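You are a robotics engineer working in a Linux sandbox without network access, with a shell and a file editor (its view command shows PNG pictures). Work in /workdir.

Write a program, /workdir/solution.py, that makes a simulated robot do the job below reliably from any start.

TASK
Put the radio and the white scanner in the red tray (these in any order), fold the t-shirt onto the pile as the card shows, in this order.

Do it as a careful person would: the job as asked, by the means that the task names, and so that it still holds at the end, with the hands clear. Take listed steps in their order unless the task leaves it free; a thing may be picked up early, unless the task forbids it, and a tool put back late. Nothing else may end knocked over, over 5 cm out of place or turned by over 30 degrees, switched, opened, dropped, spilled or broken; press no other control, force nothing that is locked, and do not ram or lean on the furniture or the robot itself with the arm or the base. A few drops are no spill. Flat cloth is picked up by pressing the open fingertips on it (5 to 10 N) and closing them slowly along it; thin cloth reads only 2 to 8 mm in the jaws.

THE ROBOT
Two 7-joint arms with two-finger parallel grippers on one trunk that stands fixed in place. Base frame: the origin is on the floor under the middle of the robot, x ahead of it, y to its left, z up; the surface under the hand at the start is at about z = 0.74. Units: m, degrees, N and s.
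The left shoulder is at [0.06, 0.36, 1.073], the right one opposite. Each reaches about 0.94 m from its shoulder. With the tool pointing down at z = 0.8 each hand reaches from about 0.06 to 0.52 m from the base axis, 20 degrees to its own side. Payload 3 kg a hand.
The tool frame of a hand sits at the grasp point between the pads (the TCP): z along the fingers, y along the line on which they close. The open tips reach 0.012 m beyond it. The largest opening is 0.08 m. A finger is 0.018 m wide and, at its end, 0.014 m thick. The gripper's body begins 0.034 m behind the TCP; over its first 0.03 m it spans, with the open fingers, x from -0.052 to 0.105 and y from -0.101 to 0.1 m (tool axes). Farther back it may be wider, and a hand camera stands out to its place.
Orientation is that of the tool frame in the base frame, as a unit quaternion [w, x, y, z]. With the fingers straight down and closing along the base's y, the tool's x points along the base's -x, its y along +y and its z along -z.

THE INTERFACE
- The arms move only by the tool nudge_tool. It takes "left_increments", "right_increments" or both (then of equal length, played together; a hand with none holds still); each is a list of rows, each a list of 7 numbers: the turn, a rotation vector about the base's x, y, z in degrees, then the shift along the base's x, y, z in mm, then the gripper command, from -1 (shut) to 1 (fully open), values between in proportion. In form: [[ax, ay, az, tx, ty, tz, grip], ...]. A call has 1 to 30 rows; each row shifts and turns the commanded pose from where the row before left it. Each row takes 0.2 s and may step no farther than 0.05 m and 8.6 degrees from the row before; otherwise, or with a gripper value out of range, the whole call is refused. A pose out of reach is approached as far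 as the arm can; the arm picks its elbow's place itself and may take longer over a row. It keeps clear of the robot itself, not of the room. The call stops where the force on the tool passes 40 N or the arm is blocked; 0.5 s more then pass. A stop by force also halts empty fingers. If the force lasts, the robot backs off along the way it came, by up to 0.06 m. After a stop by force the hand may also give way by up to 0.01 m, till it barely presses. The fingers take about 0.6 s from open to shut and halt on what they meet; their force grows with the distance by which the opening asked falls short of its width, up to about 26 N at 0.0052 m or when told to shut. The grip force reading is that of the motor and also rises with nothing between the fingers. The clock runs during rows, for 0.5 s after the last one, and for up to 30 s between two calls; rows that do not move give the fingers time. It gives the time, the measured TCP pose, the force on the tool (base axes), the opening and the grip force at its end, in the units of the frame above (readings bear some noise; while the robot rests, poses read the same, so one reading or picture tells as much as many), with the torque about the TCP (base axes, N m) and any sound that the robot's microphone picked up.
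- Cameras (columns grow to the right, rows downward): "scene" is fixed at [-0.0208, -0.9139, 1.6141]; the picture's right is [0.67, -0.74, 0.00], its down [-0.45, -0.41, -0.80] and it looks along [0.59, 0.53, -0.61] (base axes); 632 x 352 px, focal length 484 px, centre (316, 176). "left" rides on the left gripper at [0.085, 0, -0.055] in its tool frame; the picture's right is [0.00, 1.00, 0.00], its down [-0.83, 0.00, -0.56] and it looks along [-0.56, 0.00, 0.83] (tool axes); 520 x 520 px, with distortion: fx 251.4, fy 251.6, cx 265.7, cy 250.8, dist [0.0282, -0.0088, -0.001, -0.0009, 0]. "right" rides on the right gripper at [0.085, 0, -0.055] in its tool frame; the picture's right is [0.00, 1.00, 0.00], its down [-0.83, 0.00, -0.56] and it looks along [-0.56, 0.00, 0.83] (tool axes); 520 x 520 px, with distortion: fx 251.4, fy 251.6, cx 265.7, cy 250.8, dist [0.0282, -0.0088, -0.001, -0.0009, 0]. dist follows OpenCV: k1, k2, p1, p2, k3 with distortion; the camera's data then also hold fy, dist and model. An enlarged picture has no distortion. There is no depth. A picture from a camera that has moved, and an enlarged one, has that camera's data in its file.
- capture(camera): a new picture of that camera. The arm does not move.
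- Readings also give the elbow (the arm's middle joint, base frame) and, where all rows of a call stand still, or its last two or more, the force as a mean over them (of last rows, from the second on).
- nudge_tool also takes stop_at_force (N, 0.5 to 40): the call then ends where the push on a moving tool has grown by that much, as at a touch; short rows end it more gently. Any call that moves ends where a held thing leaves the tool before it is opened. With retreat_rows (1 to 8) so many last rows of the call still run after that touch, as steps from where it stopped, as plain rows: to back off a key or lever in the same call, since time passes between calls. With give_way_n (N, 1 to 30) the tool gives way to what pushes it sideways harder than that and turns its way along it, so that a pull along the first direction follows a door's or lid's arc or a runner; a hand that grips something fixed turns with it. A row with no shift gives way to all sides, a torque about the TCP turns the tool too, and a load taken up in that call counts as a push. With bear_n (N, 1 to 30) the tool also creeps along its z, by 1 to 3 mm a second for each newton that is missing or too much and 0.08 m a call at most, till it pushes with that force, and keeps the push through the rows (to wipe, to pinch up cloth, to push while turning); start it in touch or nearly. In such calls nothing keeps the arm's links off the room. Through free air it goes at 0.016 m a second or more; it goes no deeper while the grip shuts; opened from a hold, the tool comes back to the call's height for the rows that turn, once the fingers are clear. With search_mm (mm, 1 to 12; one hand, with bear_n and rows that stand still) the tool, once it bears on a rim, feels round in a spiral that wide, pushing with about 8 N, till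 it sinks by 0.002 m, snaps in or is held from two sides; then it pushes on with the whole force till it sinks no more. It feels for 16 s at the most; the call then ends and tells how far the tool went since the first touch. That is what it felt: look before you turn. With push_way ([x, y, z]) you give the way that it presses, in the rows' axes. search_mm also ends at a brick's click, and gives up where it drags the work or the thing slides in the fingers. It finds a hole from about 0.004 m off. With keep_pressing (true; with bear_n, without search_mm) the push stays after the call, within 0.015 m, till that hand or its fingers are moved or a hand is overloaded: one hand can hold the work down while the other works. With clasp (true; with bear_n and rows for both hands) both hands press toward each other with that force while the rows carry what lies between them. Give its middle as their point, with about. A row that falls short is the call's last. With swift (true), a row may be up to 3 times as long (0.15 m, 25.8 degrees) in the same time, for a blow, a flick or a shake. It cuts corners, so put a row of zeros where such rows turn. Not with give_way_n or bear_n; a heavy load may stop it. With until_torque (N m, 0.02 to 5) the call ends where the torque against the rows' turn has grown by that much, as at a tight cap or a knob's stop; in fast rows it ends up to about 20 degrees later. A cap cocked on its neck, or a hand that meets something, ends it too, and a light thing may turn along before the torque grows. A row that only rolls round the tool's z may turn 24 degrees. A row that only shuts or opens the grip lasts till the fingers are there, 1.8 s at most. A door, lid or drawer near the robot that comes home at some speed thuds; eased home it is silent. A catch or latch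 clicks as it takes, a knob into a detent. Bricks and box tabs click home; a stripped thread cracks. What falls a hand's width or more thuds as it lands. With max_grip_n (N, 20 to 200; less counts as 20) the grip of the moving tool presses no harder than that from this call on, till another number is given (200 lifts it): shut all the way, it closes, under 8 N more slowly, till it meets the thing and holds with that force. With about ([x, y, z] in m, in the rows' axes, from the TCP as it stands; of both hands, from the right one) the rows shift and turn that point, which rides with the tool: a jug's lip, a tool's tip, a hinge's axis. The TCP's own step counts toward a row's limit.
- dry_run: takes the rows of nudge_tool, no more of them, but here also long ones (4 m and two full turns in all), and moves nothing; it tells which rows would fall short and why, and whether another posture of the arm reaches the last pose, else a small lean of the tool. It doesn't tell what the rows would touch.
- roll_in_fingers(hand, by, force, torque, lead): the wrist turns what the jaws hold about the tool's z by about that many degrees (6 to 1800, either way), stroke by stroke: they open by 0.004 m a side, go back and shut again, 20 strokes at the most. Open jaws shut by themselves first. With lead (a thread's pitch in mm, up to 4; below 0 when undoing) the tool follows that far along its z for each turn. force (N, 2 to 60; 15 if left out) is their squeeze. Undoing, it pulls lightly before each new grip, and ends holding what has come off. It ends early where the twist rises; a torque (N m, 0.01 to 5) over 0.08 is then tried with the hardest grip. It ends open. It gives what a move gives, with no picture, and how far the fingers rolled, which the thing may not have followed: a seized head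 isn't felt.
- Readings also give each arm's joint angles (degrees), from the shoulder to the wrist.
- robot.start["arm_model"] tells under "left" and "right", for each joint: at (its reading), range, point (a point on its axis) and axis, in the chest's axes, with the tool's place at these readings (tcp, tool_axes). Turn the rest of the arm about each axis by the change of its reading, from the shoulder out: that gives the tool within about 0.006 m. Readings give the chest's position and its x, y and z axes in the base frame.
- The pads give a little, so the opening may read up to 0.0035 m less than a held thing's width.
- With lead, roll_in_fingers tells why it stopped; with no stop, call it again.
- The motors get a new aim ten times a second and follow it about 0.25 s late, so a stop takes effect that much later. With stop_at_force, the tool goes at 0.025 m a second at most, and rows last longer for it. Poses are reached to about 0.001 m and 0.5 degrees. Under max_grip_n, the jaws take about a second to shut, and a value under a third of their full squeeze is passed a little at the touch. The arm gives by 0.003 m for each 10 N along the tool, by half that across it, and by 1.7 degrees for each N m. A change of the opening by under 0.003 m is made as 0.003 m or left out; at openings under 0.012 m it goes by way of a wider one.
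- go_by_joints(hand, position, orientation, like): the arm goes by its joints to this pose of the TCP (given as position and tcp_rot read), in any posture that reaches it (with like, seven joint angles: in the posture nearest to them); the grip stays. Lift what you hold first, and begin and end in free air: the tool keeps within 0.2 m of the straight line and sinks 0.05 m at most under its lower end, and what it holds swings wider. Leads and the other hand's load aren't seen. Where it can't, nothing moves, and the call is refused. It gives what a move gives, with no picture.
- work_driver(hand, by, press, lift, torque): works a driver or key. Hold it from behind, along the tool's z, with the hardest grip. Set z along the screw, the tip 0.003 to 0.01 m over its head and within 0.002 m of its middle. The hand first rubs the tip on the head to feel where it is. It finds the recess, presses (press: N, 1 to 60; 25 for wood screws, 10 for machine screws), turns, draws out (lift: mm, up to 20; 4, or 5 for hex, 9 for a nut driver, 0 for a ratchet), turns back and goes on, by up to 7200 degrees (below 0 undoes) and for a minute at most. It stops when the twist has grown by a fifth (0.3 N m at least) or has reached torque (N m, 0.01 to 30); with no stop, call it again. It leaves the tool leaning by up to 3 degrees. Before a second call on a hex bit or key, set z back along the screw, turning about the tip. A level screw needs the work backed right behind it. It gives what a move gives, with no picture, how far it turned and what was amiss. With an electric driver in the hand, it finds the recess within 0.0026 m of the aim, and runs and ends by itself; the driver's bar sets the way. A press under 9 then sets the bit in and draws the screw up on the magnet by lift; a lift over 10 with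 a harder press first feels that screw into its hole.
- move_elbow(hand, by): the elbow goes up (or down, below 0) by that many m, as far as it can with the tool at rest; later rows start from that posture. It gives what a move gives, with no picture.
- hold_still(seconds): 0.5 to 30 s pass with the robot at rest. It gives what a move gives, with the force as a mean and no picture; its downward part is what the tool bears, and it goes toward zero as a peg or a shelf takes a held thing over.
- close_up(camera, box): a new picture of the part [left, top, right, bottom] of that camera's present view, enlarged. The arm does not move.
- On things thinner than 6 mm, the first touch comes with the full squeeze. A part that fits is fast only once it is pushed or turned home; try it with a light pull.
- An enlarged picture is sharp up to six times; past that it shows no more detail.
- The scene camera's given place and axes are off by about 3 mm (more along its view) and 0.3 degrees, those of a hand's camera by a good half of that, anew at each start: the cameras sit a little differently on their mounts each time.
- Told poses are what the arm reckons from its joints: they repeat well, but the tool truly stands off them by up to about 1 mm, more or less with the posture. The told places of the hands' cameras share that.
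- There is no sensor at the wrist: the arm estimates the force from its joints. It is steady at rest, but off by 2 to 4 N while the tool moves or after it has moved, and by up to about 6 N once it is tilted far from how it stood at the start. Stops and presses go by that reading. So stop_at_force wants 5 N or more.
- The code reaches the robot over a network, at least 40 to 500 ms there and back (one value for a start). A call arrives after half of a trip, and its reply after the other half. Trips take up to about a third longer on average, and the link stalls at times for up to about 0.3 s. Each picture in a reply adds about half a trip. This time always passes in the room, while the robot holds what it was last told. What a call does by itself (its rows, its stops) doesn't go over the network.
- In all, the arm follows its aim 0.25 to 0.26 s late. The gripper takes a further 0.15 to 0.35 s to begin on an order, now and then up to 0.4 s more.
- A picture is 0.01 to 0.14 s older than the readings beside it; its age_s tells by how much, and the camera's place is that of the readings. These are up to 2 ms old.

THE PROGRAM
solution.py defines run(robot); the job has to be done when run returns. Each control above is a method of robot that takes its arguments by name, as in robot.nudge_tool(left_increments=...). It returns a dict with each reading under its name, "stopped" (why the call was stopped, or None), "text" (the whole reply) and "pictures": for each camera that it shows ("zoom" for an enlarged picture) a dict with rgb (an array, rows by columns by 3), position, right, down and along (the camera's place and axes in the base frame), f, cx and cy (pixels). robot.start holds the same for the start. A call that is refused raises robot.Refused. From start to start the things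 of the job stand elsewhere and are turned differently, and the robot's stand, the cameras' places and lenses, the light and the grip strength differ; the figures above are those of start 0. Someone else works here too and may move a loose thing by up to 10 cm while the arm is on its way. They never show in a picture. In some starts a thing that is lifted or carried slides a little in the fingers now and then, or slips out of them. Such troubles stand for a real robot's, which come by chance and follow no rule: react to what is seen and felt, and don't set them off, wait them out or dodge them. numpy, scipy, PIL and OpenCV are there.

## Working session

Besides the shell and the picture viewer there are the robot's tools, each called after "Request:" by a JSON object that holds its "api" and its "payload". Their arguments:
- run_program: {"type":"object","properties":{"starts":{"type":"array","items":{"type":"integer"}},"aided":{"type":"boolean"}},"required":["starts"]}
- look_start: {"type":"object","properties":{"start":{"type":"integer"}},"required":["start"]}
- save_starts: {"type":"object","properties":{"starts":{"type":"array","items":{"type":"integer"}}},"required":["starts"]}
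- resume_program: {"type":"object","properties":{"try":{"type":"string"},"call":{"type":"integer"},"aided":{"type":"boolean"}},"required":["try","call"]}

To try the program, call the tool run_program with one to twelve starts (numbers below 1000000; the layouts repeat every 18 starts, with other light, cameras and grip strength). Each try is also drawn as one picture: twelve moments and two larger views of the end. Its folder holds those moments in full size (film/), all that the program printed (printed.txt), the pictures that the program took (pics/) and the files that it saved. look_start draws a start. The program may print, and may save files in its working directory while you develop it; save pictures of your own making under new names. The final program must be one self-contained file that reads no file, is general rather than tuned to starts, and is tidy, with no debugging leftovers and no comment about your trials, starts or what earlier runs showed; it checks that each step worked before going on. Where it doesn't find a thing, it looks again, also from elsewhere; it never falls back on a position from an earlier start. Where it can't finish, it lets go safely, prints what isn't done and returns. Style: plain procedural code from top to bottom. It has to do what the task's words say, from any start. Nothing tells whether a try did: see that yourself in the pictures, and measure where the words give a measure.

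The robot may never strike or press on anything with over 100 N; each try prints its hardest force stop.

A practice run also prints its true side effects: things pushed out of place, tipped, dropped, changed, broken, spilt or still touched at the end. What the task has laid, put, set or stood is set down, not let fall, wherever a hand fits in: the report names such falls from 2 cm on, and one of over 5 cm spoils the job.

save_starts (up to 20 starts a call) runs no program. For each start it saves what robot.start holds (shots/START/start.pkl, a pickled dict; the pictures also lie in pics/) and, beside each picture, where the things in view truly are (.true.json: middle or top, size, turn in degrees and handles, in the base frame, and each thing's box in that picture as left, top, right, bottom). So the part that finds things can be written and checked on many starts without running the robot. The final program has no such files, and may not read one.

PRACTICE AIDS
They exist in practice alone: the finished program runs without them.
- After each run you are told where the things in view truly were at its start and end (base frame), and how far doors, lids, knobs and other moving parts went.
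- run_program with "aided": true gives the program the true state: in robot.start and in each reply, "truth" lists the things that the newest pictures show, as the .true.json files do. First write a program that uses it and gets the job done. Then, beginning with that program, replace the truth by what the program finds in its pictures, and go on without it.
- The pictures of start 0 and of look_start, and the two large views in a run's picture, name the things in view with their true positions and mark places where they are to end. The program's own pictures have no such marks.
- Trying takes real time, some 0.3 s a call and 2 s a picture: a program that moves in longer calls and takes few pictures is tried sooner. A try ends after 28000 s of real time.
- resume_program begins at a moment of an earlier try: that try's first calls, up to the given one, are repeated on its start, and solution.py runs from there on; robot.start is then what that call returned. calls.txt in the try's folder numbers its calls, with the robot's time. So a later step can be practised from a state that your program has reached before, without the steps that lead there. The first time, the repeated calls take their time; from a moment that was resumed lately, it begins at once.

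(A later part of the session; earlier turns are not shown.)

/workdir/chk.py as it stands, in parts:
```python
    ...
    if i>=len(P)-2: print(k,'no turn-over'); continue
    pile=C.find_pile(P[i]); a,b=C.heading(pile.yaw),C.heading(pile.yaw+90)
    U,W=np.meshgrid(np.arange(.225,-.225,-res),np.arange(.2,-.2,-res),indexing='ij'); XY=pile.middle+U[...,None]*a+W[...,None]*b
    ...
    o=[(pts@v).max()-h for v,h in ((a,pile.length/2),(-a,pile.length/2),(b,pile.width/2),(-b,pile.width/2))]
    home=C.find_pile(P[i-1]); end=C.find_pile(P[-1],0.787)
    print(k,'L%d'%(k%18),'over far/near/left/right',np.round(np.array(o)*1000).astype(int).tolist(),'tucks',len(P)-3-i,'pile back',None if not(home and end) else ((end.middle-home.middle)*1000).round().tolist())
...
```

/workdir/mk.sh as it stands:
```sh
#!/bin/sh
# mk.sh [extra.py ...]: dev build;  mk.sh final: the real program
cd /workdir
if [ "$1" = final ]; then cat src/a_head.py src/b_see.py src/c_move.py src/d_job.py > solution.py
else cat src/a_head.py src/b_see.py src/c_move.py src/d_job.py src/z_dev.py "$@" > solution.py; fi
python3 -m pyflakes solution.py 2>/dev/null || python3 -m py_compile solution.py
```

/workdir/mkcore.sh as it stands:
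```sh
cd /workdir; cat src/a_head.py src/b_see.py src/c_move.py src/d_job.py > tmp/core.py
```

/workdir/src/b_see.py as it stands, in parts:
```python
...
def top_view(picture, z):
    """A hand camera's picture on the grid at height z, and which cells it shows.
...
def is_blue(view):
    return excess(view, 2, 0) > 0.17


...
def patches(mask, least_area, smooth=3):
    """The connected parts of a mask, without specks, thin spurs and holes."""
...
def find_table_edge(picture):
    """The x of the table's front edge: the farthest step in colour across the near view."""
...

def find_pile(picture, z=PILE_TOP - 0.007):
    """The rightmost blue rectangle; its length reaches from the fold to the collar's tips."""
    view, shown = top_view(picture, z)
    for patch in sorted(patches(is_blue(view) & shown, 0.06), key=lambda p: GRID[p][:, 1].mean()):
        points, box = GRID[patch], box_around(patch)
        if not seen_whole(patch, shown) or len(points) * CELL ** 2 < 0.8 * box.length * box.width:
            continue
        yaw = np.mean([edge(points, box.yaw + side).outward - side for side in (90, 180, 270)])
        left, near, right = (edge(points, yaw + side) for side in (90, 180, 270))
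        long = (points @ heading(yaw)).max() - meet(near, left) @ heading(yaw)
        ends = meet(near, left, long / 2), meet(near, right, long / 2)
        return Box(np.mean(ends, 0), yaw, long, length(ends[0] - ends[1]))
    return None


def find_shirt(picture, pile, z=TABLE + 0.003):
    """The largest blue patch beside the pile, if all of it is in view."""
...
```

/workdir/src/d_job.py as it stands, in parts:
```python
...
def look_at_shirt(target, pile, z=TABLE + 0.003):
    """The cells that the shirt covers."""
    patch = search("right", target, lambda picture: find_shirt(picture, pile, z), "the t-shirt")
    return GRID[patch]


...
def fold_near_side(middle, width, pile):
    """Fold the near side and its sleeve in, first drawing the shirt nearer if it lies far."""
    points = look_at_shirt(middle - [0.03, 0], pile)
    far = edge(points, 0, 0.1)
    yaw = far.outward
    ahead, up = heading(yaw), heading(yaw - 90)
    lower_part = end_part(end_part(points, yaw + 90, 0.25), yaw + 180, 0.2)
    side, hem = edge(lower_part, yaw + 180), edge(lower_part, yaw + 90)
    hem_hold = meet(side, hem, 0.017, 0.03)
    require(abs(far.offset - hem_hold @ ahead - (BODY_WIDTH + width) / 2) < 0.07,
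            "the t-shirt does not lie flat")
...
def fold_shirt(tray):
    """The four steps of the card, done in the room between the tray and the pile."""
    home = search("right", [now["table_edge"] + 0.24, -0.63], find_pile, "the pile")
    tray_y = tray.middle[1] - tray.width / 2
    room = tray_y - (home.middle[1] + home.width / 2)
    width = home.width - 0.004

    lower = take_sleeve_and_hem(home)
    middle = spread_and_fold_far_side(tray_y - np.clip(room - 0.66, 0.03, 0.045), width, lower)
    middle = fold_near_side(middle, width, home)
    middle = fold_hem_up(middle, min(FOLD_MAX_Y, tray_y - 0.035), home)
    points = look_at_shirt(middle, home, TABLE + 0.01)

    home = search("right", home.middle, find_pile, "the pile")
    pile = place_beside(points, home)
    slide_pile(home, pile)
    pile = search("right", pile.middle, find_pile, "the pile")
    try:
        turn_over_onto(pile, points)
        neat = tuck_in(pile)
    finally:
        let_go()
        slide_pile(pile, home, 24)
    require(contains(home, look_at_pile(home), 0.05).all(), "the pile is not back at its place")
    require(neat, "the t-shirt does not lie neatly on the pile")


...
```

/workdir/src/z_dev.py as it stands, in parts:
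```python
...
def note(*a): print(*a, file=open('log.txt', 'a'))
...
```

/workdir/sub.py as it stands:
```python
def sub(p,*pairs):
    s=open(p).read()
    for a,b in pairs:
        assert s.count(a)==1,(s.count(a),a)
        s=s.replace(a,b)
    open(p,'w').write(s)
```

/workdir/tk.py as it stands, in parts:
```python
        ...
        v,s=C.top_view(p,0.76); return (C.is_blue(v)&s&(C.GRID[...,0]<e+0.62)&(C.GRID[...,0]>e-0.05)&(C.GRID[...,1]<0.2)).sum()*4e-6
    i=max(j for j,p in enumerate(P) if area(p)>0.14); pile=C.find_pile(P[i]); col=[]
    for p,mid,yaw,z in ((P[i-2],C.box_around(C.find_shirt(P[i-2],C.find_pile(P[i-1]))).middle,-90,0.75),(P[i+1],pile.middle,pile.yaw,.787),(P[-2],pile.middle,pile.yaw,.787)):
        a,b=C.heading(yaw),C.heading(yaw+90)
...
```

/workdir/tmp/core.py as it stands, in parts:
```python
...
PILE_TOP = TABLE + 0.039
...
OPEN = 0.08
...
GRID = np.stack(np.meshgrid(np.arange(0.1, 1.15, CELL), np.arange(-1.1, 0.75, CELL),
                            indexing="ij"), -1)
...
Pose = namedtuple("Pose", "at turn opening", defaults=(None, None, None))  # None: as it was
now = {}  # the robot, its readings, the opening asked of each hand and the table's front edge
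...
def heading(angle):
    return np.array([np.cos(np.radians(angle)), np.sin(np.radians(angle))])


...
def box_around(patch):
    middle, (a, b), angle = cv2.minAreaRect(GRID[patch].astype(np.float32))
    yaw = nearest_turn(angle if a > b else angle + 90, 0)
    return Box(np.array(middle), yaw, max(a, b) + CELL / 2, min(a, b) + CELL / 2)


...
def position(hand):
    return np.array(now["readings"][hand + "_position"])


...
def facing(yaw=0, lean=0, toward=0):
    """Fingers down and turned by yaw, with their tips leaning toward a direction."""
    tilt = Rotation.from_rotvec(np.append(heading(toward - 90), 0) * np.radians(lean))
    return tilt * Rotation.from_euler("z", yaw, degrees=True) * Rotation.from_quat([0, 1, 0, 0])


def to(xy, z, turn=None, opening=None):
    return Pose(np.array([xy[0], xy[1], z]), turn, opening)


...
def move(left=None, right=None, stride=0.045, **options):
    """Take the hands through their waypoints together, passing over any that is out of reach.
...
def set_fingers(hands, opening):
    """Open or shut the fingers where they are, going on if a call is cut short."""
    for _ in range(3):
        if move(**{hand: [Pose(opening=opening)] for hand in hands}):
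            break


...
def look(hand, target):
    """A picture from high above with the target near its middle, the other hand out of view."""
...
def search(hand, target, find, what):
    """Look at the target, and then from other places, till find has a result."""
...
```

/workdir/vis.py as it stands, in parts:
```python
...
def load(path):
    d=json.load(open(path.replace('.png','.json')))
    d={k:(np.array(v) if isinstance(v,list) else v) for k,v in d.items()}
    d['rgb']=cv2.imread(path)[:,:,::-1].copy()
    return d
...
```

View /workdir/tmp/o.png

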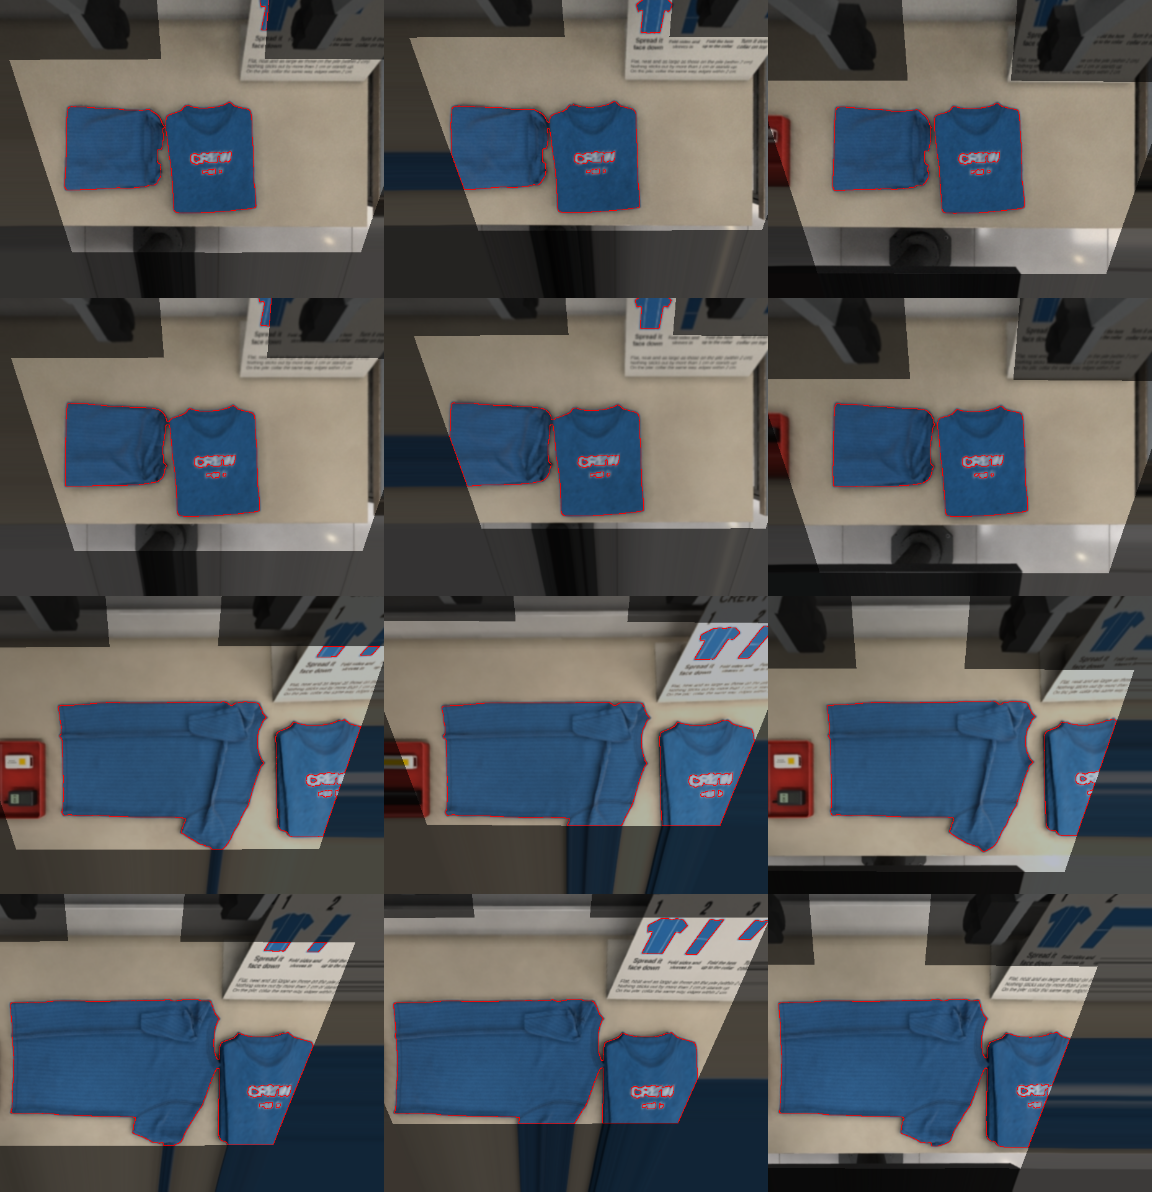

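```bash
cd /workdir; python3 - <<'E'
from sub import sub
sub('src/b_see.py',
('''def find_pile(picture, z=PILE_TOP - 0.007):
    """The rightmost blue rectangle; its length reaches from the fold to the collar's tips."""
    view, shown = top_view(picture, z)
    for patch in sorted(patches(is_blue(view) & shown, 0.06), key=lambda p: GRID[p][:, 1].mean()):
''','''def find_pile(picture, right_of=np.inf):
    """The rightmost blue rectangle; its length reaches from the fold to the collar's tips."""
    view, shown = top_view(picture, PILE_TOP - 0.007)
    found = patches(is_blue(view) & shown & (GRID[..., 1] < right_of), 0.06)
    for patch in sorted(found, key=lambda p: GRID[p][:, 1].mean()):
'''))
sub('src/d_job.py',
('look_at_shirt(middle - [0.03, 0], pile)','look_at_shirt(middle - [0.09, -0.02], pile)'),
('''    pile = search("right", pile.middle, find_pile, "the pile")
    try:
''','''    try:
        shirt_y = points[:, 1].min() - 0.012
        pile = search("right", pile.middle, lambda picture: find_pile(picture, shirt_y), "the pile")
'''))
sub('chk.py',('end=C.find_pile(P[-1],0.787)','end=C.find_pile(P[-1])'),('pile=C.find_pile(P[i]);','pile=C.find_pile(P[i]) or C.find_pile(P[i],C.GRID[C.find_shirt(P[i-2],C.find_pile(P[i-1]),0.75)][:,1].min()-0.012);'))
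E
awk 'length>100{print FILENAME": "FNR": "length}' src/[a-d]*.py; sh mkcore.sh; cat > tmp/fp.py <<'E'
import sys,glob
sys.path.insert(0,'tmp'); sys.path.insert(0,'.'); import core as C
from vis import *
for d in sorted(glob.glob('runs/03[78]_start*')):
    C.now.pop('table_edge',None); C.now['table_edge']=e=C.find_table_edge(load(sorted(glob.glob(d+'/pics/*_left.png'))[1]))
    P=[p for p in map(load,sorted(glob.glob(d+'/pics/*_right.png'))[-9:]) if p['position'][2]>1.1]
    def area(p):
        v,s=C.top_view(p,0.76); return (C.is_blue(v)&s&(C.GRID[...,0]<e+0.62)&(C.GRID[...,0]>e-0.05)&(C.GRID[...,1]<0.2)).sum()*4e-6
    i=max(j for j,p in enumerate(P) if area(p)>0.14); n=3 if d[-4:] in('1021','1025') else 1
    if C.find_pile(P[i-1]) is None: n=3
    home=C.find_pile(P[i-n]); y=C.GRID[C.find_shirt(P[i-n-1],home,0.75)][:,1].min()-0.012; ref=C.find_pile(P[i])
    print(d[-4:],[None if b is None else np.round([*(b.middle-ref.middle)*1e3,b.yaw-ref.yaw,(b.length-ref.length)*1e3,(b.width-ref.width)*1e3],1).tolist() for b in (C.find_pile(p,y) for p in P[i-n+1:i+1])])
E
python3 tmp/fp.py | grep -v "\[\[-\?0.0, -\?0.0, -\?0.0, -\?0.0, -\?0.0\]\]"
```

```text
1021 [[1.3, 0.7, 0.2, 0.6, 0.2], [3.7, 0.7, 0.1, 2.5, 0.6], [0.0, 0.0, 0.0, 0.0, 0.0]]
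1025 [[1.0, -0.1, 0.1, 0.9, -0.6], [2.1, 0.2, 0.1, 1.3, 0.2], [0.0, 0.0, 0.0, 0.0, 0.0]]
```

```bash
cd /workdir; ./mk.sh final; cp solution.py tmp/final_v3.py
```

```text
(no output)
```

Request:
{"api": "run_program", "payload": {"starts": [1038,1039,1040,1042,1043,1045,1046,1047,1049,1051,1052,1053]}}

```text
start 1038: the program ran to its end; ended at 376 s after 144 calls; force stops 0; side effects: none; picture: runs/039_start1038/film.png
truly, at the start (base frame, m): radio middle [0.434, 0.019, 0.753], turned 60.0 degrees; red tray top [0.47, 0.27, 0.744], turned -90.0 degrees; white scanner middle [0.603, 0.088, 0.751], turned -44.0 degrees; blue t-shirt middle [0.498, -0.302, 0.762], its own corners (two of the hem, then the upper outer ends) [[0.467, -0.379, 0.743], [0.28, -0.268, 0.742], [0.622, -0.025, 0.748], [0.417, -0.445, 0.741]], the middle of its top edge [0.703, -0.33, 0.742], 37% lying open; red tray middle [0.47, 0.27, 0.755], turned -90.0 degrees
truly, at the end (base frame, m): radio middle [0.412, 0.268, 0.757], turned 91.0 degrees; red tray top [0.47, 0.27, 0.744], turned -90.0 degrees; white scanner middle [0.526, 0.271, 0.755], turned -90.0 degrees; blue t-shirt middle [0.454, -0.702, 0.797], its own corners (two of the hem, then the upper outer ends) [[0.587, -0.677, 0.785], [0.594, -0.744, 0.787], [0.532, -0.777, 0.807], [0.533, -0.637, 0.805]], the middle of its top edge [0.616, -0.701, 0.781], 25% lying open; red tray middle [0.47, 0.27, 0.755], turned -90.0 degrees

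start 1039: the program ran to its end; ended at 270 s after 121 calls; force stops 0; side effects: none; picture: runs/039_start1039/film.png
truly, at the start (base frame, m): radio middle [0.402, 0.133, 0.753], turned -73.0 degrees; red tray top [0.57, 0.37, 0.744], turned -90.0 degrees; white scanner middle [0.737, 0.193, 0.751], turned -39.0 degrees; blue t-shirt middle [0.626, -0.174, 0.762], its own corners (two of the hem, then the upper outer ends) [[0.595, -0.251, 0.743], [0.409, -0.137, 0.742], [0.754, 0.101, 0.748], [0.544, -0.317, 0.741]], the middle of its top edge [0.831, -0.204, 0.742], 37% lying open; red tray middle [0.57, 0.37, 0.755], turned -90.0 degrees
truly, at the end (base frame, m): radio middle [0.513, 0.36, 0.757], turned -91.0 degrees; red tray top [0.57, 0.37, 0.744], turned -90.0 degrees; white scanner middle [0.627, 0.366, 0.755], turned -90.0 degrees; blue t-shirt middle [0.528, -0.578, 0.796], its own corners (two of the hem, then the upper outer ends) [[0.675, -0.574, 0.783], [0.643, -0.664, 0.787], [0.602, -0.68, 0.81], [0.604, -0.496, 0.803]], the middle of its top edge [0.7, -0.599, 0.781], 26% lying open; red tray middle [0.57, 0.37, 0.755], turned -90.0 degrees

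start 1040: the program ran to its end; ended at 291 s after 124 calls; force stops 0; side effects: none; picture: runs/039_start1040/film.png
truly, at the start (base frame, m): radio middle [0.384, 0.106, 0.753], turned 24.0 degrees; red tray top [0.47, 0.37, 0.744], turned -90.0 degrees; white scanner middle [0.628, 0.19, 0.751], turned 46.0 degrees; blue t-shirt middle [0.527, -0.193, 0.762], its own corners (two of the hem, then the upper outer ends) [[0.492, -0.268, 0.743], [0.312, -0.144, 0.742], [0.671, 0.074, 0.748], [0.437, -0.331, 0.741]], the middle of its top edge [0.731, -0.235, 0.742], 37% lying open; red tray middle [0.47, 0.37, 0.755], turned -90.0 degrees; folded blue t-shirt middle [0.454, -0.533, 0.769], turned -90.0 degrees
truly, at the end (base frame, m): radio middle [0.411, 0.371, 0.757], turned -90.0 degrees; red tray top [0.47, 0.37, 0.744], turned -90.0 degrees; white scanner middle [0.525, 0.377, 0.755], turned 91.0 degrees; blue t-shirt middle [0.431, -0.532, 0.793], its own corners (two of the hem, then the upper outer ends) [[0.576, -0.507, 0.787], [0.581, -0.602, 0.787], [0.516, -0.612, 0.795], [0.516, -0.459, 0.8]], the middle of its top edge [0.603, -0.531, 0.781], 26% lying open; red tray middle [0.47, 0.37, 0.755], turned -90.0 degrees

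start 1042: the program ran to its end; ended at 276 s after 119 calls; force stops 0; side effects: none; picture: runs/039_start1042/film.png
truly, at the start (base frame, m): radio middle [0.327, 0.173, 0.753], turned 33.0 degrees; red tray top [0.47, 0.37, 0.744], turned -90.0 degrees; white scanner middle [0.56, 0.154, 0.751], turned -111.0 degrees; blue t-shirt middle [0.464, -0.185, 0.762], its own corners (two of the hem, then the upper outer ends) [[0.422, -0.257, 0.743], [0.254, -0.119, 0.742], [0.628, 0.07, 0.748], [0.363, -0.315, 0.741]], the middle of its top edge [0.663, -0.243, 0.742], 37% lying open; red tray middle [0.47, 0.37, 0.755], turned -90.0 degrees
truly, at the end (base frame, m): radio middle [0.414, 0.373, 0.757], turned 89.0 degrees; red tray top [0.47, 0.37, 0.744], turned -90.0 degrees; white scanner middle [0.529, 0.376, 0.755], turned -91.0 degrees; blue t-shirt middle [0.446, -0.629, 0.796], its own corners (two of the hem, then the upper outer ends) [[0.557, -0.603, 0.788], [0.595, -0.722, 0.782], [0.535, -0.697, 0.803], [0.51, -0.57, 0.794]], the middle of its top edge [0.62, -0.641, 0.781], 26% lying open; red tray middle [0.47, 0.37, 0.755], turned -90.0 degrees

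start 1043: the program ran to its end; ended at 274 s after 119 calls; force stops 0; side effects: none; picture: runs/039_start1043/film.png
truly, at the start (base frame, m): radio middle [0.634, 0.168, 0.753], turned 61.0 degrees; red tray top [0.57, 0.37, 0.744], turned -90.0 degrees; white scanner middle [0.734, 0.228, 0.751], turned 96.0 degrees; blue t-shirt middle [0.577, -0.194, 0.762], its own corners (two of the hem, then the upper outer ends) [[0.54, -0.268, 0.743], [0.363, -0.141, 0.742], [0.724, 0.071, 0.748], [0.485, -0.33, 0.741]], the middle of its top edge [0.78, -0.239, 0.742], 37% lying open; red tray middle [0.57, 0.37, 0.755], turned -90.0 degrees
truly, at the end (base frame, m): radio middle [0.627, 0.37, 0.757], turned 90.0 degrees; red tray top [0.57, 0.37, 0.744], turned -90.0 degrees; white scanner middle [0.513, 0.372, 0.755], turned 90.0 degrees; blue t-shirt middle [0.541, -0.614, 0.793], its own corners (two of the hem, then the upper outer ends) [[0.666, -0.55, 0.788], [0.69, -0.667, 0.786], [0.639, -0.672, 0.807], [0.593, -0.524, 0.801]], the middle of its top edge [0.719, -0.602, 0.781], 27% lying open; red tray middle [0.57, 0.37, 0.755], turned -90.0 degrees

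start 1045: the program ran to its end; ended at 277 s after 119 calls; force stops 0; side effects: none; picture: runs/039_start1045/film.png
truly, at the start (base frame, m): radio middle [0.487, 0.168, 0.753], turned -1.0 degrees; red tray top [0.52, 0.37, 0.744], turned -90.0 degrees; white scanner middle [0.767, 0.151, 0.751], turned 19.0 degrees; blue t-shirt middle [0.506, -0.213, 0.762], its own corners (two of the hem, then the upper outer ends) [[0.475, -0.29, 0.743], [0.289, -0.177, 0.742], [0.633, 0.063, 0.748], [0.424, -0.356, 0.741]], the middle of its top edge [0.712, -0.242, 0.742], 37% lying open; red tray middle [0.52, 0.37, 0.755], turned -90.0 degrees
truly, at the end (base frame, m): radio middle [0.463, 0.365, 0.757], turned -91.0 degrees; red tray top [0.52, 0.37, 0.744], turned -90.0 degrees; white scanner middle [0.577, 0.368, 0.755], turned -90.0 degrees; blue t-shirt middle [0.508, -0.564, 0.794], its own corners (two of the hem, then the upper outer ends) [[0.618, -0.521, 0.79], [0.642, -0.601, 0.785], [0.608, -0.637, 0.806], [0.579, -0.472, 0.798]], the middle of its top edge [0.692, -0.544, 0.781], 27% lying open; red tray middle [0.52, 0.37, 0.755], turned -90.0 degrees

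start 1046: the program ran to its end; ended at 281 s after 121 calls; force stops 0; side effects: none; picture: runs/039_start1046/film.png
truly, at the start (base frame, m): radio middle [0.3, 0.021, 0.753], turned -95.0 degrees; red tray top [0.47, 0.22, 0.744], turned -90.0 degrees; white scanner middle [0.396, -0.018, 0.751], turned -47.0 degrees; blue t-shirt middle [0.565, -0.345, 0.762], its own corners (two of the hem, then the upper outer ends) [[0.54, -0.424, 0.743], [0.345, -0.327, 0.742], [0.668, -0.06, 0.748], [0.495, -0.494, 0.741]], the middle of its top edge [0.772, -0.357, 0.742], 37% lying open; red tray middle [0.47, 0.22, 0.755], turned -90.0 degrees
truly, at the end (base frame, m): radio middle [0.413, 0.216, 0.757], turned -89.0 degrees; red tray top [0.47, 0.22, 0.744], turned -90.0 degrees; white scanner middle [0.528, 0.221, 0.755], turned -91.0 degrees; blue t-shirt middle [0.428, -0.744, 0.794], its own corners (two of the hem, then the upper outer ends) [[0.555, -0.677, 0.781], [0.563, -0.806, 0.793], [0.521, -0.806, 0.799], [0.493, -0.676, 0.798]], the middle of its top edge [0.615, -0.747, 0.781], 28% lying open

start 1047: the program ran to its end; ended at 317 s after 141 calls; force stops 0; side effects: none; picture: runs/039_start1047/film.png
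truly, at the start (base frame, m): radio middle [0.556, -0.043, 0.753], turned -142.0 degrees; red tray top [0.67, 0.27, 0.744], turned -90.0 degrees; white scanner middle [0.706, 0.061, 0.751], turned -19.0 degrees; blue t-shirt middle [0.701, -0.306, 0.762], its own corners (two of the hem, then the upper outer ends) [[0.668, -0.382, 0.743], [0.484, -0.265, 0.742], [0.834, -0.033, 0.748], [0.615, -0.447, 0.741]], the middle of its top edge [0.905, -0.34, 0.742], 37% lying open; red tray middle [0.67, 0.27, 0.755], turned -90.0 degrees
truly, at the end (base frame, m): radio middle [0.612, 0.269, 0.757], turned -90.0 degrees; red tray top [0.67, 0.27, 0.744], turned -90.0 degrees; white scanner middle [0.726, 0.276, 0.755], turned -90.0 degrees; blue t-shirt middle [0.641, -0.687, 0.793], its own corners (two of the hem, then the upper outer ends) [[0.754, -0.606, 0.781], [0.809, -0.755, 0.785], [0.759, -0.737, 0.8], [0.715, -0.622, 0.801]], the middle of its top edge [0.814, -0.674, 0.781], 27% lying open

start 1049: the program ran to its end; ended at 324 s after 119 calls; force stops 0; side effects: none; picture: runs/039_start1049/film.png
truly, at the start (base frame, m): radio middle [0.477, 0.062, 0.753], turned -87.0 degrees; red tray top [0.52, 0.27, 0.744], turned -90.0 degrees; white scanner middle [0.673, 0.105, 0.751], turned 18.0 degrees; blue t-shirt middle [0.612, -0.291, 0.762], its own corners (two of the hem, then the upper outer ends) [[0.585, -0.369, 0.743], [0.393, -0.266, 0.742], [0.724, -0.009, 0.748], [0.537, -0.438, 0.741]], the middle of its top edge [0.818, -0.31, 0.742], 37% lying open; red tray middle [0.52, 0.27, 0.755], turned -90.0 degrees
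truly, at the end (base frame, m): radio middle [0.462, 0.264, 0.757], turned -88.0 degrees; red tray top [0.52, 0.27, 0.744], turned -90.0 degrees; white scanner middle [0.576, 0.269, 0.755], turned -90.0 degrees; blue t-shirt middle [0.512, -0.718, 0.793], its own corners (two of the hem, then the upper outer ends) [[0.641, -0.658, 0.788], [0.649, -0.777, 0.781], [0.606, -0.77, 0.797], [0.588, -0.639, 0.799]], the middle of its top edge [0.687, -0.714, 0.781], 28% lying open; red tray middle [0.52, 0.27, 0.755], turned -90.0 degrees

start 1051: the program ran to its end; ended at 288 s after 119 calls; force stops 0; side effects: none; picture: runs/039_start1051/film.png
truly, at the start (base frame, m): radio middle [0.361, 0.122, 0.753], turned -20.0 degrees; red tray top [0.52, 0.37, 0.744], turned -90.0 degrees; white scanner middle [0.706, 0.235, 0.751], turned 152.0 degrees; blue t-shirt middle [0.585, -0.193, 0.762], its own corners (two of the hem, then the upper outer ends) [[0.547, -0.267, 0.742], [0.372, -0.136, 0.742], [0.738, 0.069, 0.748], [0.49, -0.327, 0.741]], the middle of its top edge [0.787, -0.242, 0.742], 37% lying open; red tray middle [0.52, 0.37, 0.755], turned -90.0 degrees
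truly, at the end (base frame, m): radio middle [0.466, 0.366, 0.757], turned -90.0 degrees; red tray top [0.52, 0.37, 0.744], turned -90.0 degrees; white scanner middle [0.579, 0.369, 0.755], turned 90.0 degrees; blue t-shirt middle [0.496, -0.571, 0.796], its own corners (two of the hem, then the upper outer ends) [[0.627, -0.533, 0.788], [0.625, -0.655, 0.781], [0.591, -0.636, 0.804], [0.558, -0.496, 0.796]], the middle of its top edge [0.682, -0.586, 0.781], 27% lying open; red tray middle [0.52, 0.37, 0.755], turned -90.0 degrees

start 1052: the program ran to its end; ended at 264 s after 119 calls; force stops 0; side effects: none; picture: runs/039_start1052/film.png
truly, at the start (base frame, m): radio middle [0.546, 0.135, 0.753], turned -3.0 degrees; red tray top [0.52, 0.42, 0.744], turned -90.0 degrees; white scanner middle [0.587, 0.245, 0.751], turned -35.0 degrees; blue t-shirt middle [0.549, -0.141, 0.762], its own corners (two of the hem, then the upper outer ends) [[0.512, -0.215, 0.743], [0.335, -0.088, 0.742], [0.697, 0.124, 0.748], [0.456, -0.277, 0.741]], the middle of its top edge [0.751, -0.186, 0.742], 37% lying open; red tray middle [0.52, 0.42, 0.755], turned -90.0 degrees
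truly, at the end (base frame, m): radio middle [0.574, 0.416, 0.757], turned -90.0 degrees; red tray top [0.52, 0.42, 0.744], turned -90.0 degrees; white scanner middle [0.461, 0.417, 0.755], turned -90.0 degrees; blue t-shirt middle [0.483, -0.574, 0.793], its own corners (two of the hem, then the upper outer ends) [[0.604, -0.525, 0.783], [0.643, -0.645, 0.789], [0.566, -0.66, 0.798], [0.547, -0.496, 0.79]], the middle of its top edge [0.656, -0.592, 0.781], 27% lying open; red tray middle [0.52, 0.42, 0.755], turned -90.0 degrees

start 1053: the program ran to its end; ended at 280 s after 119 calls; force stops 0; side effects: none; picture: runs/039_start1053/film.png
truly, at the start (base frame, m): radio middle [0.328, 0.083, 0.753], turned 75.0 degrees; red tray top [0.47, 0.37, 0.744], turned -90.0 degrees; white scanner middle [0.434, 0.077, 0.751], turned 115.0 degrees; blue t-shirt middle [0.489, -0.215, 0.762], its own corners (two of the hem, then the upper outer ends) [[0.457, -0.292, 0.743], [0.272, -0.177, 0.742], [0.618, 0.06, 0.748], [0.406, -0.357, 0.741]], the middle of its top edge [0.694, -0.246, 0.742], 37% lying open; red tray middle [0.47, 0.37, 0.755], turned -90.0 degrees
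truly, at the end (base frame, m): radio middle [0.408, 0.369, 0.757], turned 89.0 degrees; red tray top [0.47, 0.37, 0.744], turned -90.0 degrees; white scanner middle [0.522, 0.371, 0.755], turned 90.0 degrees; blue t-shirt middle [0.432, -0.634, 0.796], its own corners (two of the hem, then the upper outer ends) [[0.549, -0.59, 0.792], [0.568, -0.684, 0.785], [0.529, -0.703, 0.804], [0.477, -0.563, 0.796]], the middle of its top edge [0.605, -0.616, 0.781], 26% lying open; red tray middle [0.47, 0.37, 0.755], turned -90.0 degrees
```

```bash
cd /workdir; python3 chk.py 039 tmp/fin.png; for k in 1038 1039 1040 1046 1047; do echo $k $(awk '{printf "%s", substr($4,1,1)}' runs/039_start$k/calls.txt); done; python3 tmp/lp.py 039
```

```text
1038 L12 over far/near/left/right [-5, 13, -1, -1] tucks 1 pile back [-3.0, -8.0]
1039 L13 over far/near/left/right [9, 0, 1, 0] tucks 0 pile back [-17.0, 1.0]
1040 L14 over far/near/left/right [-5, 8, 2, 5] tucks 0 pile back [-2.0, -3.0]
1042 L16 over far/near/left/right [5, 1, 4, -1] tucks 0 pile back [3.0, 3.0]
1043 L17 over far/near/left/right [0, 5, 4, 3] tucks 0 pile back [6.0, -3.0]
1045 L1 over far/near/left/right [7, 4, 3, 4] tucks 0 pile back [8.0, -7.0]
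1046 L2 over far/near/left/right [12, 5, 2, -1] tucks 0 pile back [10.0, -0.0]
1047 L3 over far/near/left/right [2, 6, 1, 17] tucks 0 pile back [-7.0, -12.0]
1049 L5 over far/near/left/right [9, 0, 5, 7] tucks 0 pile back [8.0, -8.0]
1051 L7 over far/near/left/right [11, 2, 2, -2] tucks 0 pile back [-1.0, -2.0]
1052 L8 over far/near/left/right [-6, 6, 4, 14] tucks 0 pile back [-0.0, -9.0]
1053 L9 over far/near/left/right [-3, 11, -2, 3] tucks 0 pile back [2.0, -6.0]
1038 ggcgcgcncnnnnnnngcgcgcncnnnngcgcncnnnnnnngcgcggcgcncnnnnnnnnnnnnggcnnnnnnnggcnnnnnnnnnnnnnnnnnnnnnnnnggcgcnnnnngcnnnnnnnnnnnnggcnnngcnnnnnnnnngc
1039 ggcgcgcncnnnnnnngcgcgcncnnnnnnngcgcggcgcncnnnnnnnnnnnnggcnnnnnnnggcnnnnnnnnnnnnnnggcgcnnnnngcnnnnnnnnnnnnggcnnnnnnnnnnngc
1040 ggcgcgcncnnnnnnngcgcgcncnnnnnnngcgcggcgcncnnnnnnnnnnnnggcnnnnnnnggcnnnnnnnnnnnnnnnnnnnggcgcnnnnngcnnnnnnnnnnnnggcnnnnnnnnngc
1046 ggcgcgcncnnnnnnngcgcgcncnnnnnnngcgcggcgcncnnnnnnnnnnnnggcnnnnnnnggcnnnnnnnnnnnnnnggcgcnnnnngcnnnnnnnnnnnnggcnnnnnnnnnnngc
1047 ggcgcgcncnnnnnnngcgcgcncnnnnnngcgcncnnnnnnngcgcggcgcncnnnnnnnnnnnnggcnnnnnnnggcnnnnnnnnnnnnnnggcgcnnnnngcnnnnnnnnnnnnnnnnnnnnnnggcnnnnnnnnngc
runs/039_start1038
   006 z1.35 [([0.432, 0.014], 60), ([0.602, 0.082], -45)]
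   008 z0.95 [([0.434, 0.018], 59), None]
   011 z0.87 [([0.433, 0.016], 60), None]
   023 z1.35 [([0.412, 0.262], -90), ([0.602, 0.082], -44)]
   025 z1.35 [([0.412, 0.262], -90), ([0.602, 0.082], -44)]
   028 z0.95 [None, ([0.602, 0.086], -44)]
   030 z0.87 [None, None]
   038 z1.35 [([0.412, 0.264], -90), ([0.509, 0.113], -45)]
   041 z0.95 [None, ([0.511, 0.115], -45)]
   043 z0.87 [None, ([0.512, 0.113], -45)]
   055 z1.35 [([0.412, 0.262], -90), ([0.525, 0.268], -90)]
   058 z1.35 [([0.412, 0.262], -90), ([0.525, 0.268], -90)]
runs/039_start1047
   006 z1.34 [([0.556, -0.038], 38), ([0.706, 0.059], -18)]
   008 z0.95 [([0.558, -0.042], 38), None]
   010 z0.87 [([0.558, -0.041], 37), None]
   022 z1.34 [([0.612, 0.274], -90), ([0.706, 0.059], -19)]
   024 z1.34 [([0.612, 0.274], -90), ([0.706, 0.059], -18)]
   027 z0.95 [None, ([0.709, 0.059], -18)]
   029 z0.87 [None, ([0.709, 0.058], -20)]
   039 z1.34 [([0.612, 0.274], -90), ([0.708, 0.064], -18)]
   042 z0.95 [None, ([0.711, 0.064], -18)]
   044 z0.87 [None, ([0.71, 0.063], -18)]
   056 z1.34 [([0.612, 0.274], -90), ([0.726, 0.277], -90)]
   058 z1.34 [([0.612, 0.274], -90), ([0.726, 0.277], -90)]
```

View /workdir/tmp/fin.png

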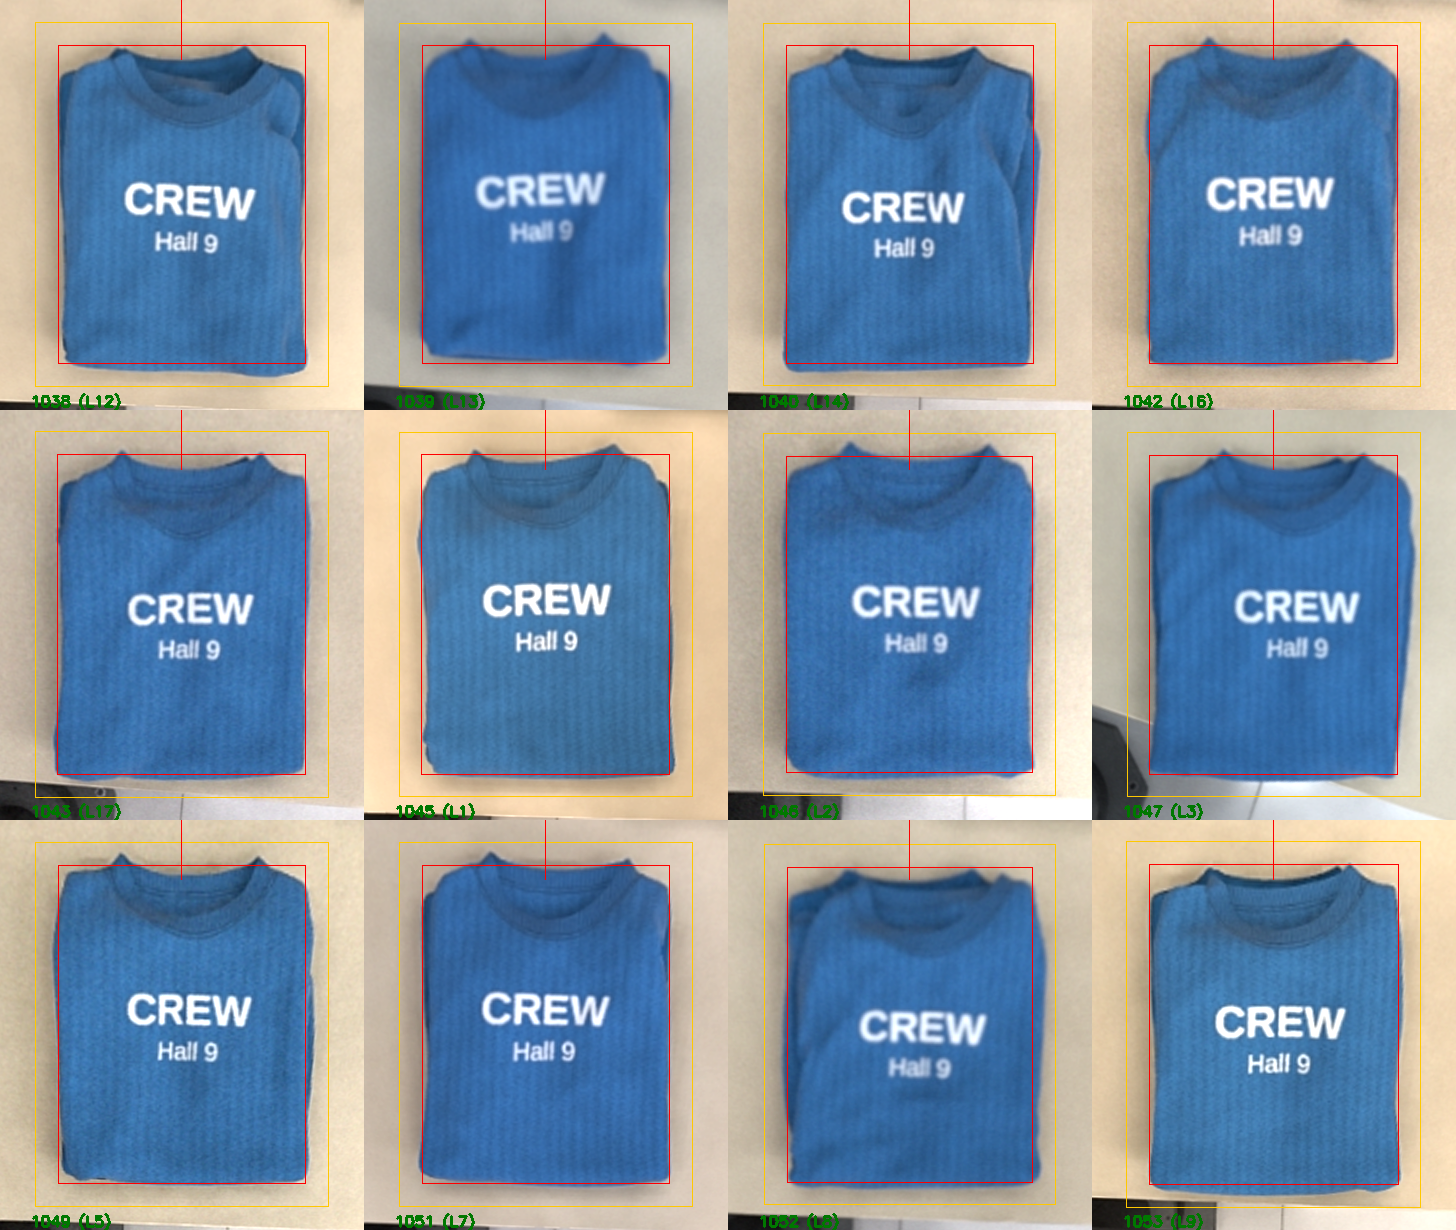

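```bash
cd /workdir; sed -i 's/pile=C.find_pile(P\[i\]); col=\[\]/pile=C.find_pile(P[i]) or C.find_pile(P[i],C.GRID[C.find_shirt(P[i-2],C.find_pile(P[i-1]),0.75)][:,1].min()-0.012); col=[]/' tk.py; python3 - <<'E'
from sub import sub
sub('tk.py',("(P[i+1],pile.middle,pile.yaw,.787),(P[-2],pile.middle,pile.yaw,.787)):","(P[i+1],pile.middle,pile.yaw,.787)):"),
("for p,mid,yaw,z in ((P[i-2]","for p,mid,yaw,z in ((P[i-3],C.box_around(C.find_shirt(P[i-3],C.find_pile(P[i-1]))).middle+[0,-0.14],-90,0.745),(P[i-2]"))
E
python3 tk.py tmp/o.png 038_start1037 039_start1038 039_start1040 039_start1052 039_start1047 039_start1049 && for d in runs/03[789]_start*; do echo -n "${d: -4}:$(awk '{printf "%s", substr($4,1,1)}' $d/calls.txt | grep -o 'n\{12,\}' | awk '{printf "%d,", length}') "; done
```

```text
1008:12,14,12, 1009:12,14,12, 1010:12,14,12, 1011:12,14,12, 1012:12,19,12, 1013:12,14,12, 1014:12,14,12, 1015:12,14,12, 1016:12,14,12, 1017:12,14,12, 1018:12,14,12, 1019:12,14,12, 1020:12,14,12, 1021:12,14,12, 1022:12,14,12, 1023:12,14,12, 1024:12,14,22, 1025:12,14,12, 1026:12,14,12, 1029:12,14,12, 1030:12,14,12, 1032:12,14,12, 1036:12,14,12, 1037:12,19,12, 1038:12,24,12, 1039:12,14,12, 1040:12,19,12, 1042:12,14,12, 1043:12,14,12, 1045:12,14,12, 1046:12,14,12, 1047:12,14,22, 1049:12,14,12, 1051:12,14,12, 1052:12,14,12, 1053:12,14,12, 
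```

View /workdir/tmp/o.png

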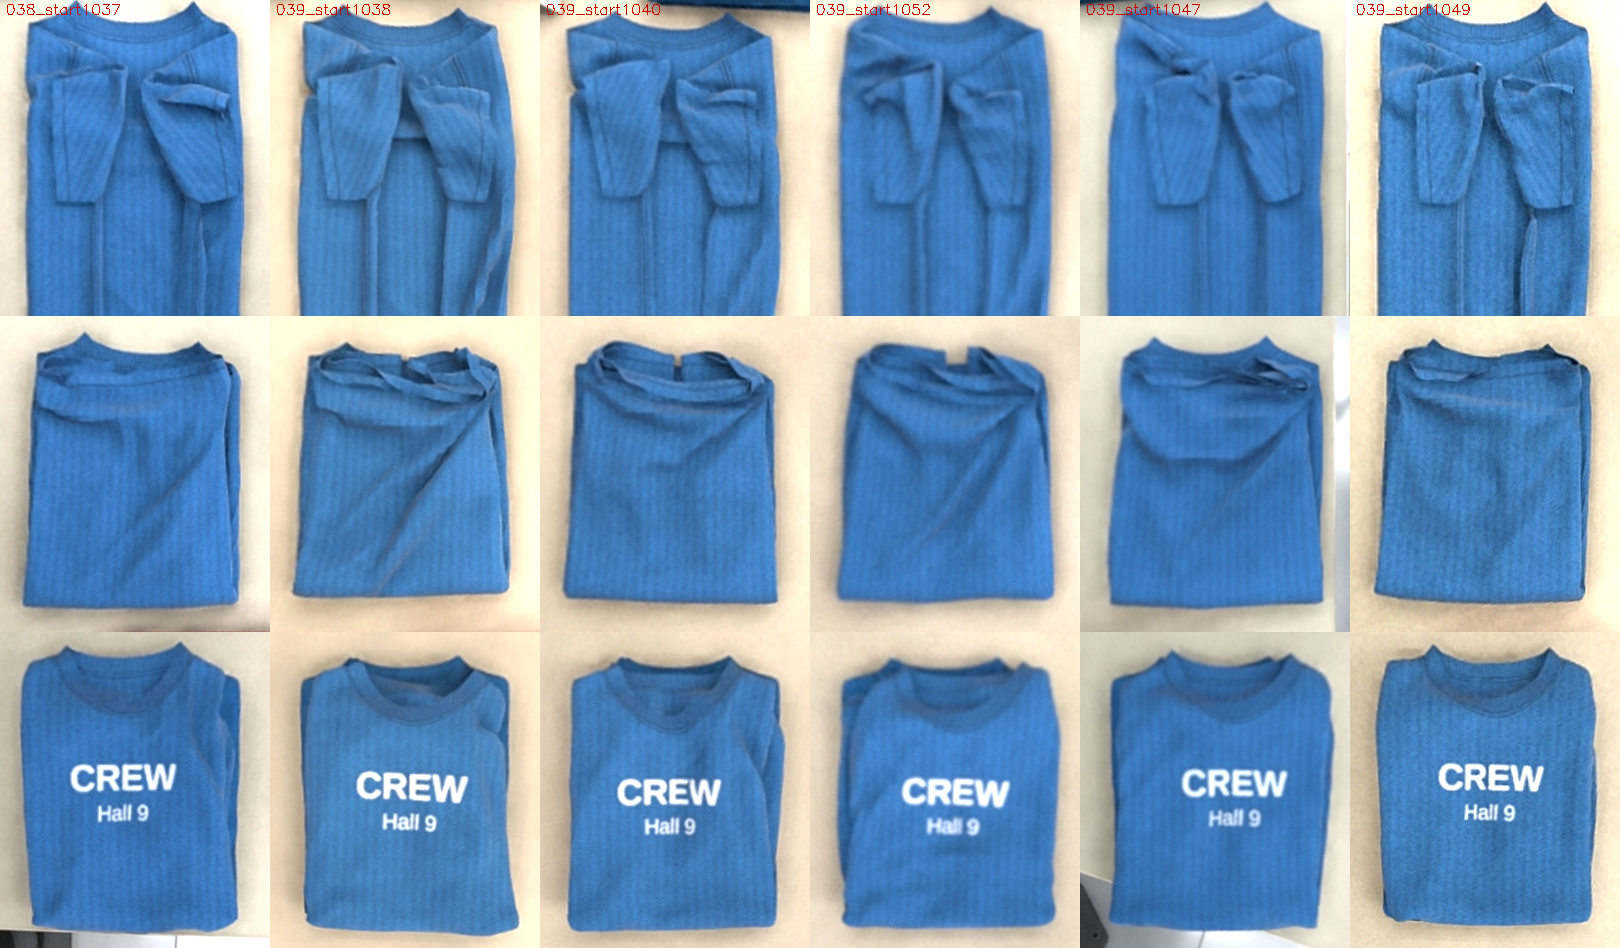

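```bash
cd /workdir; cat > tmp/x_pat.py <<'E'

_tuck = tuck_in
def tuck_in(pile):
    r = _tuck(pile)
    a = heading(pile.yaw); turn = facing(pile.yaw)
    def pat():
        for u in (0.09, 0.04, -0.01, -0.1):
            xy = pile.middle + u * a
            move(right=[to(xy, 0.86, turn, OPEN if u > 0 else 0.04), to(xy, 0.835)])
            move(right=[to(xy, 0.799)], stop_at_force=8)
            move(right=[to(xy, 0.86)])
    def spread():
        for u in (0.06, -0.1):
            xy = pile.middle + u * a
            move(right=[to(xy, 0.87, turn, 0.045), to(xy, 0.835)])
            move(right=[to(xy, 0.806)], stop_at_force=6)
            set_fingers(['right'], 0.07)
            move(right=[to(xy, 0.87)])
    def pull():
        xy = pile.middle + 0.075 * a
        move(right=[to(xy, 0.87, turn, OPEN), to(xy, 0.835)])
        move(right=[to(xy, 0.808)], stop_at_force=6)
        move(right=[to(xy + 0.01 * a, position('right')[2]), to(xy + 0.01 * a, 0.87)], stride=0.01)
    note('STATE before')
    for f in ((pat, spread), (spread, pull), (pull, pat))[K % 3]:
        f(); move(right=[Pose(opening=OPEN)]); look('right', pile.middle); note('STATE', f.__name__)
    return r
E
./mk.sh tmp/x_pat.py
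```

```text
(no output)
```

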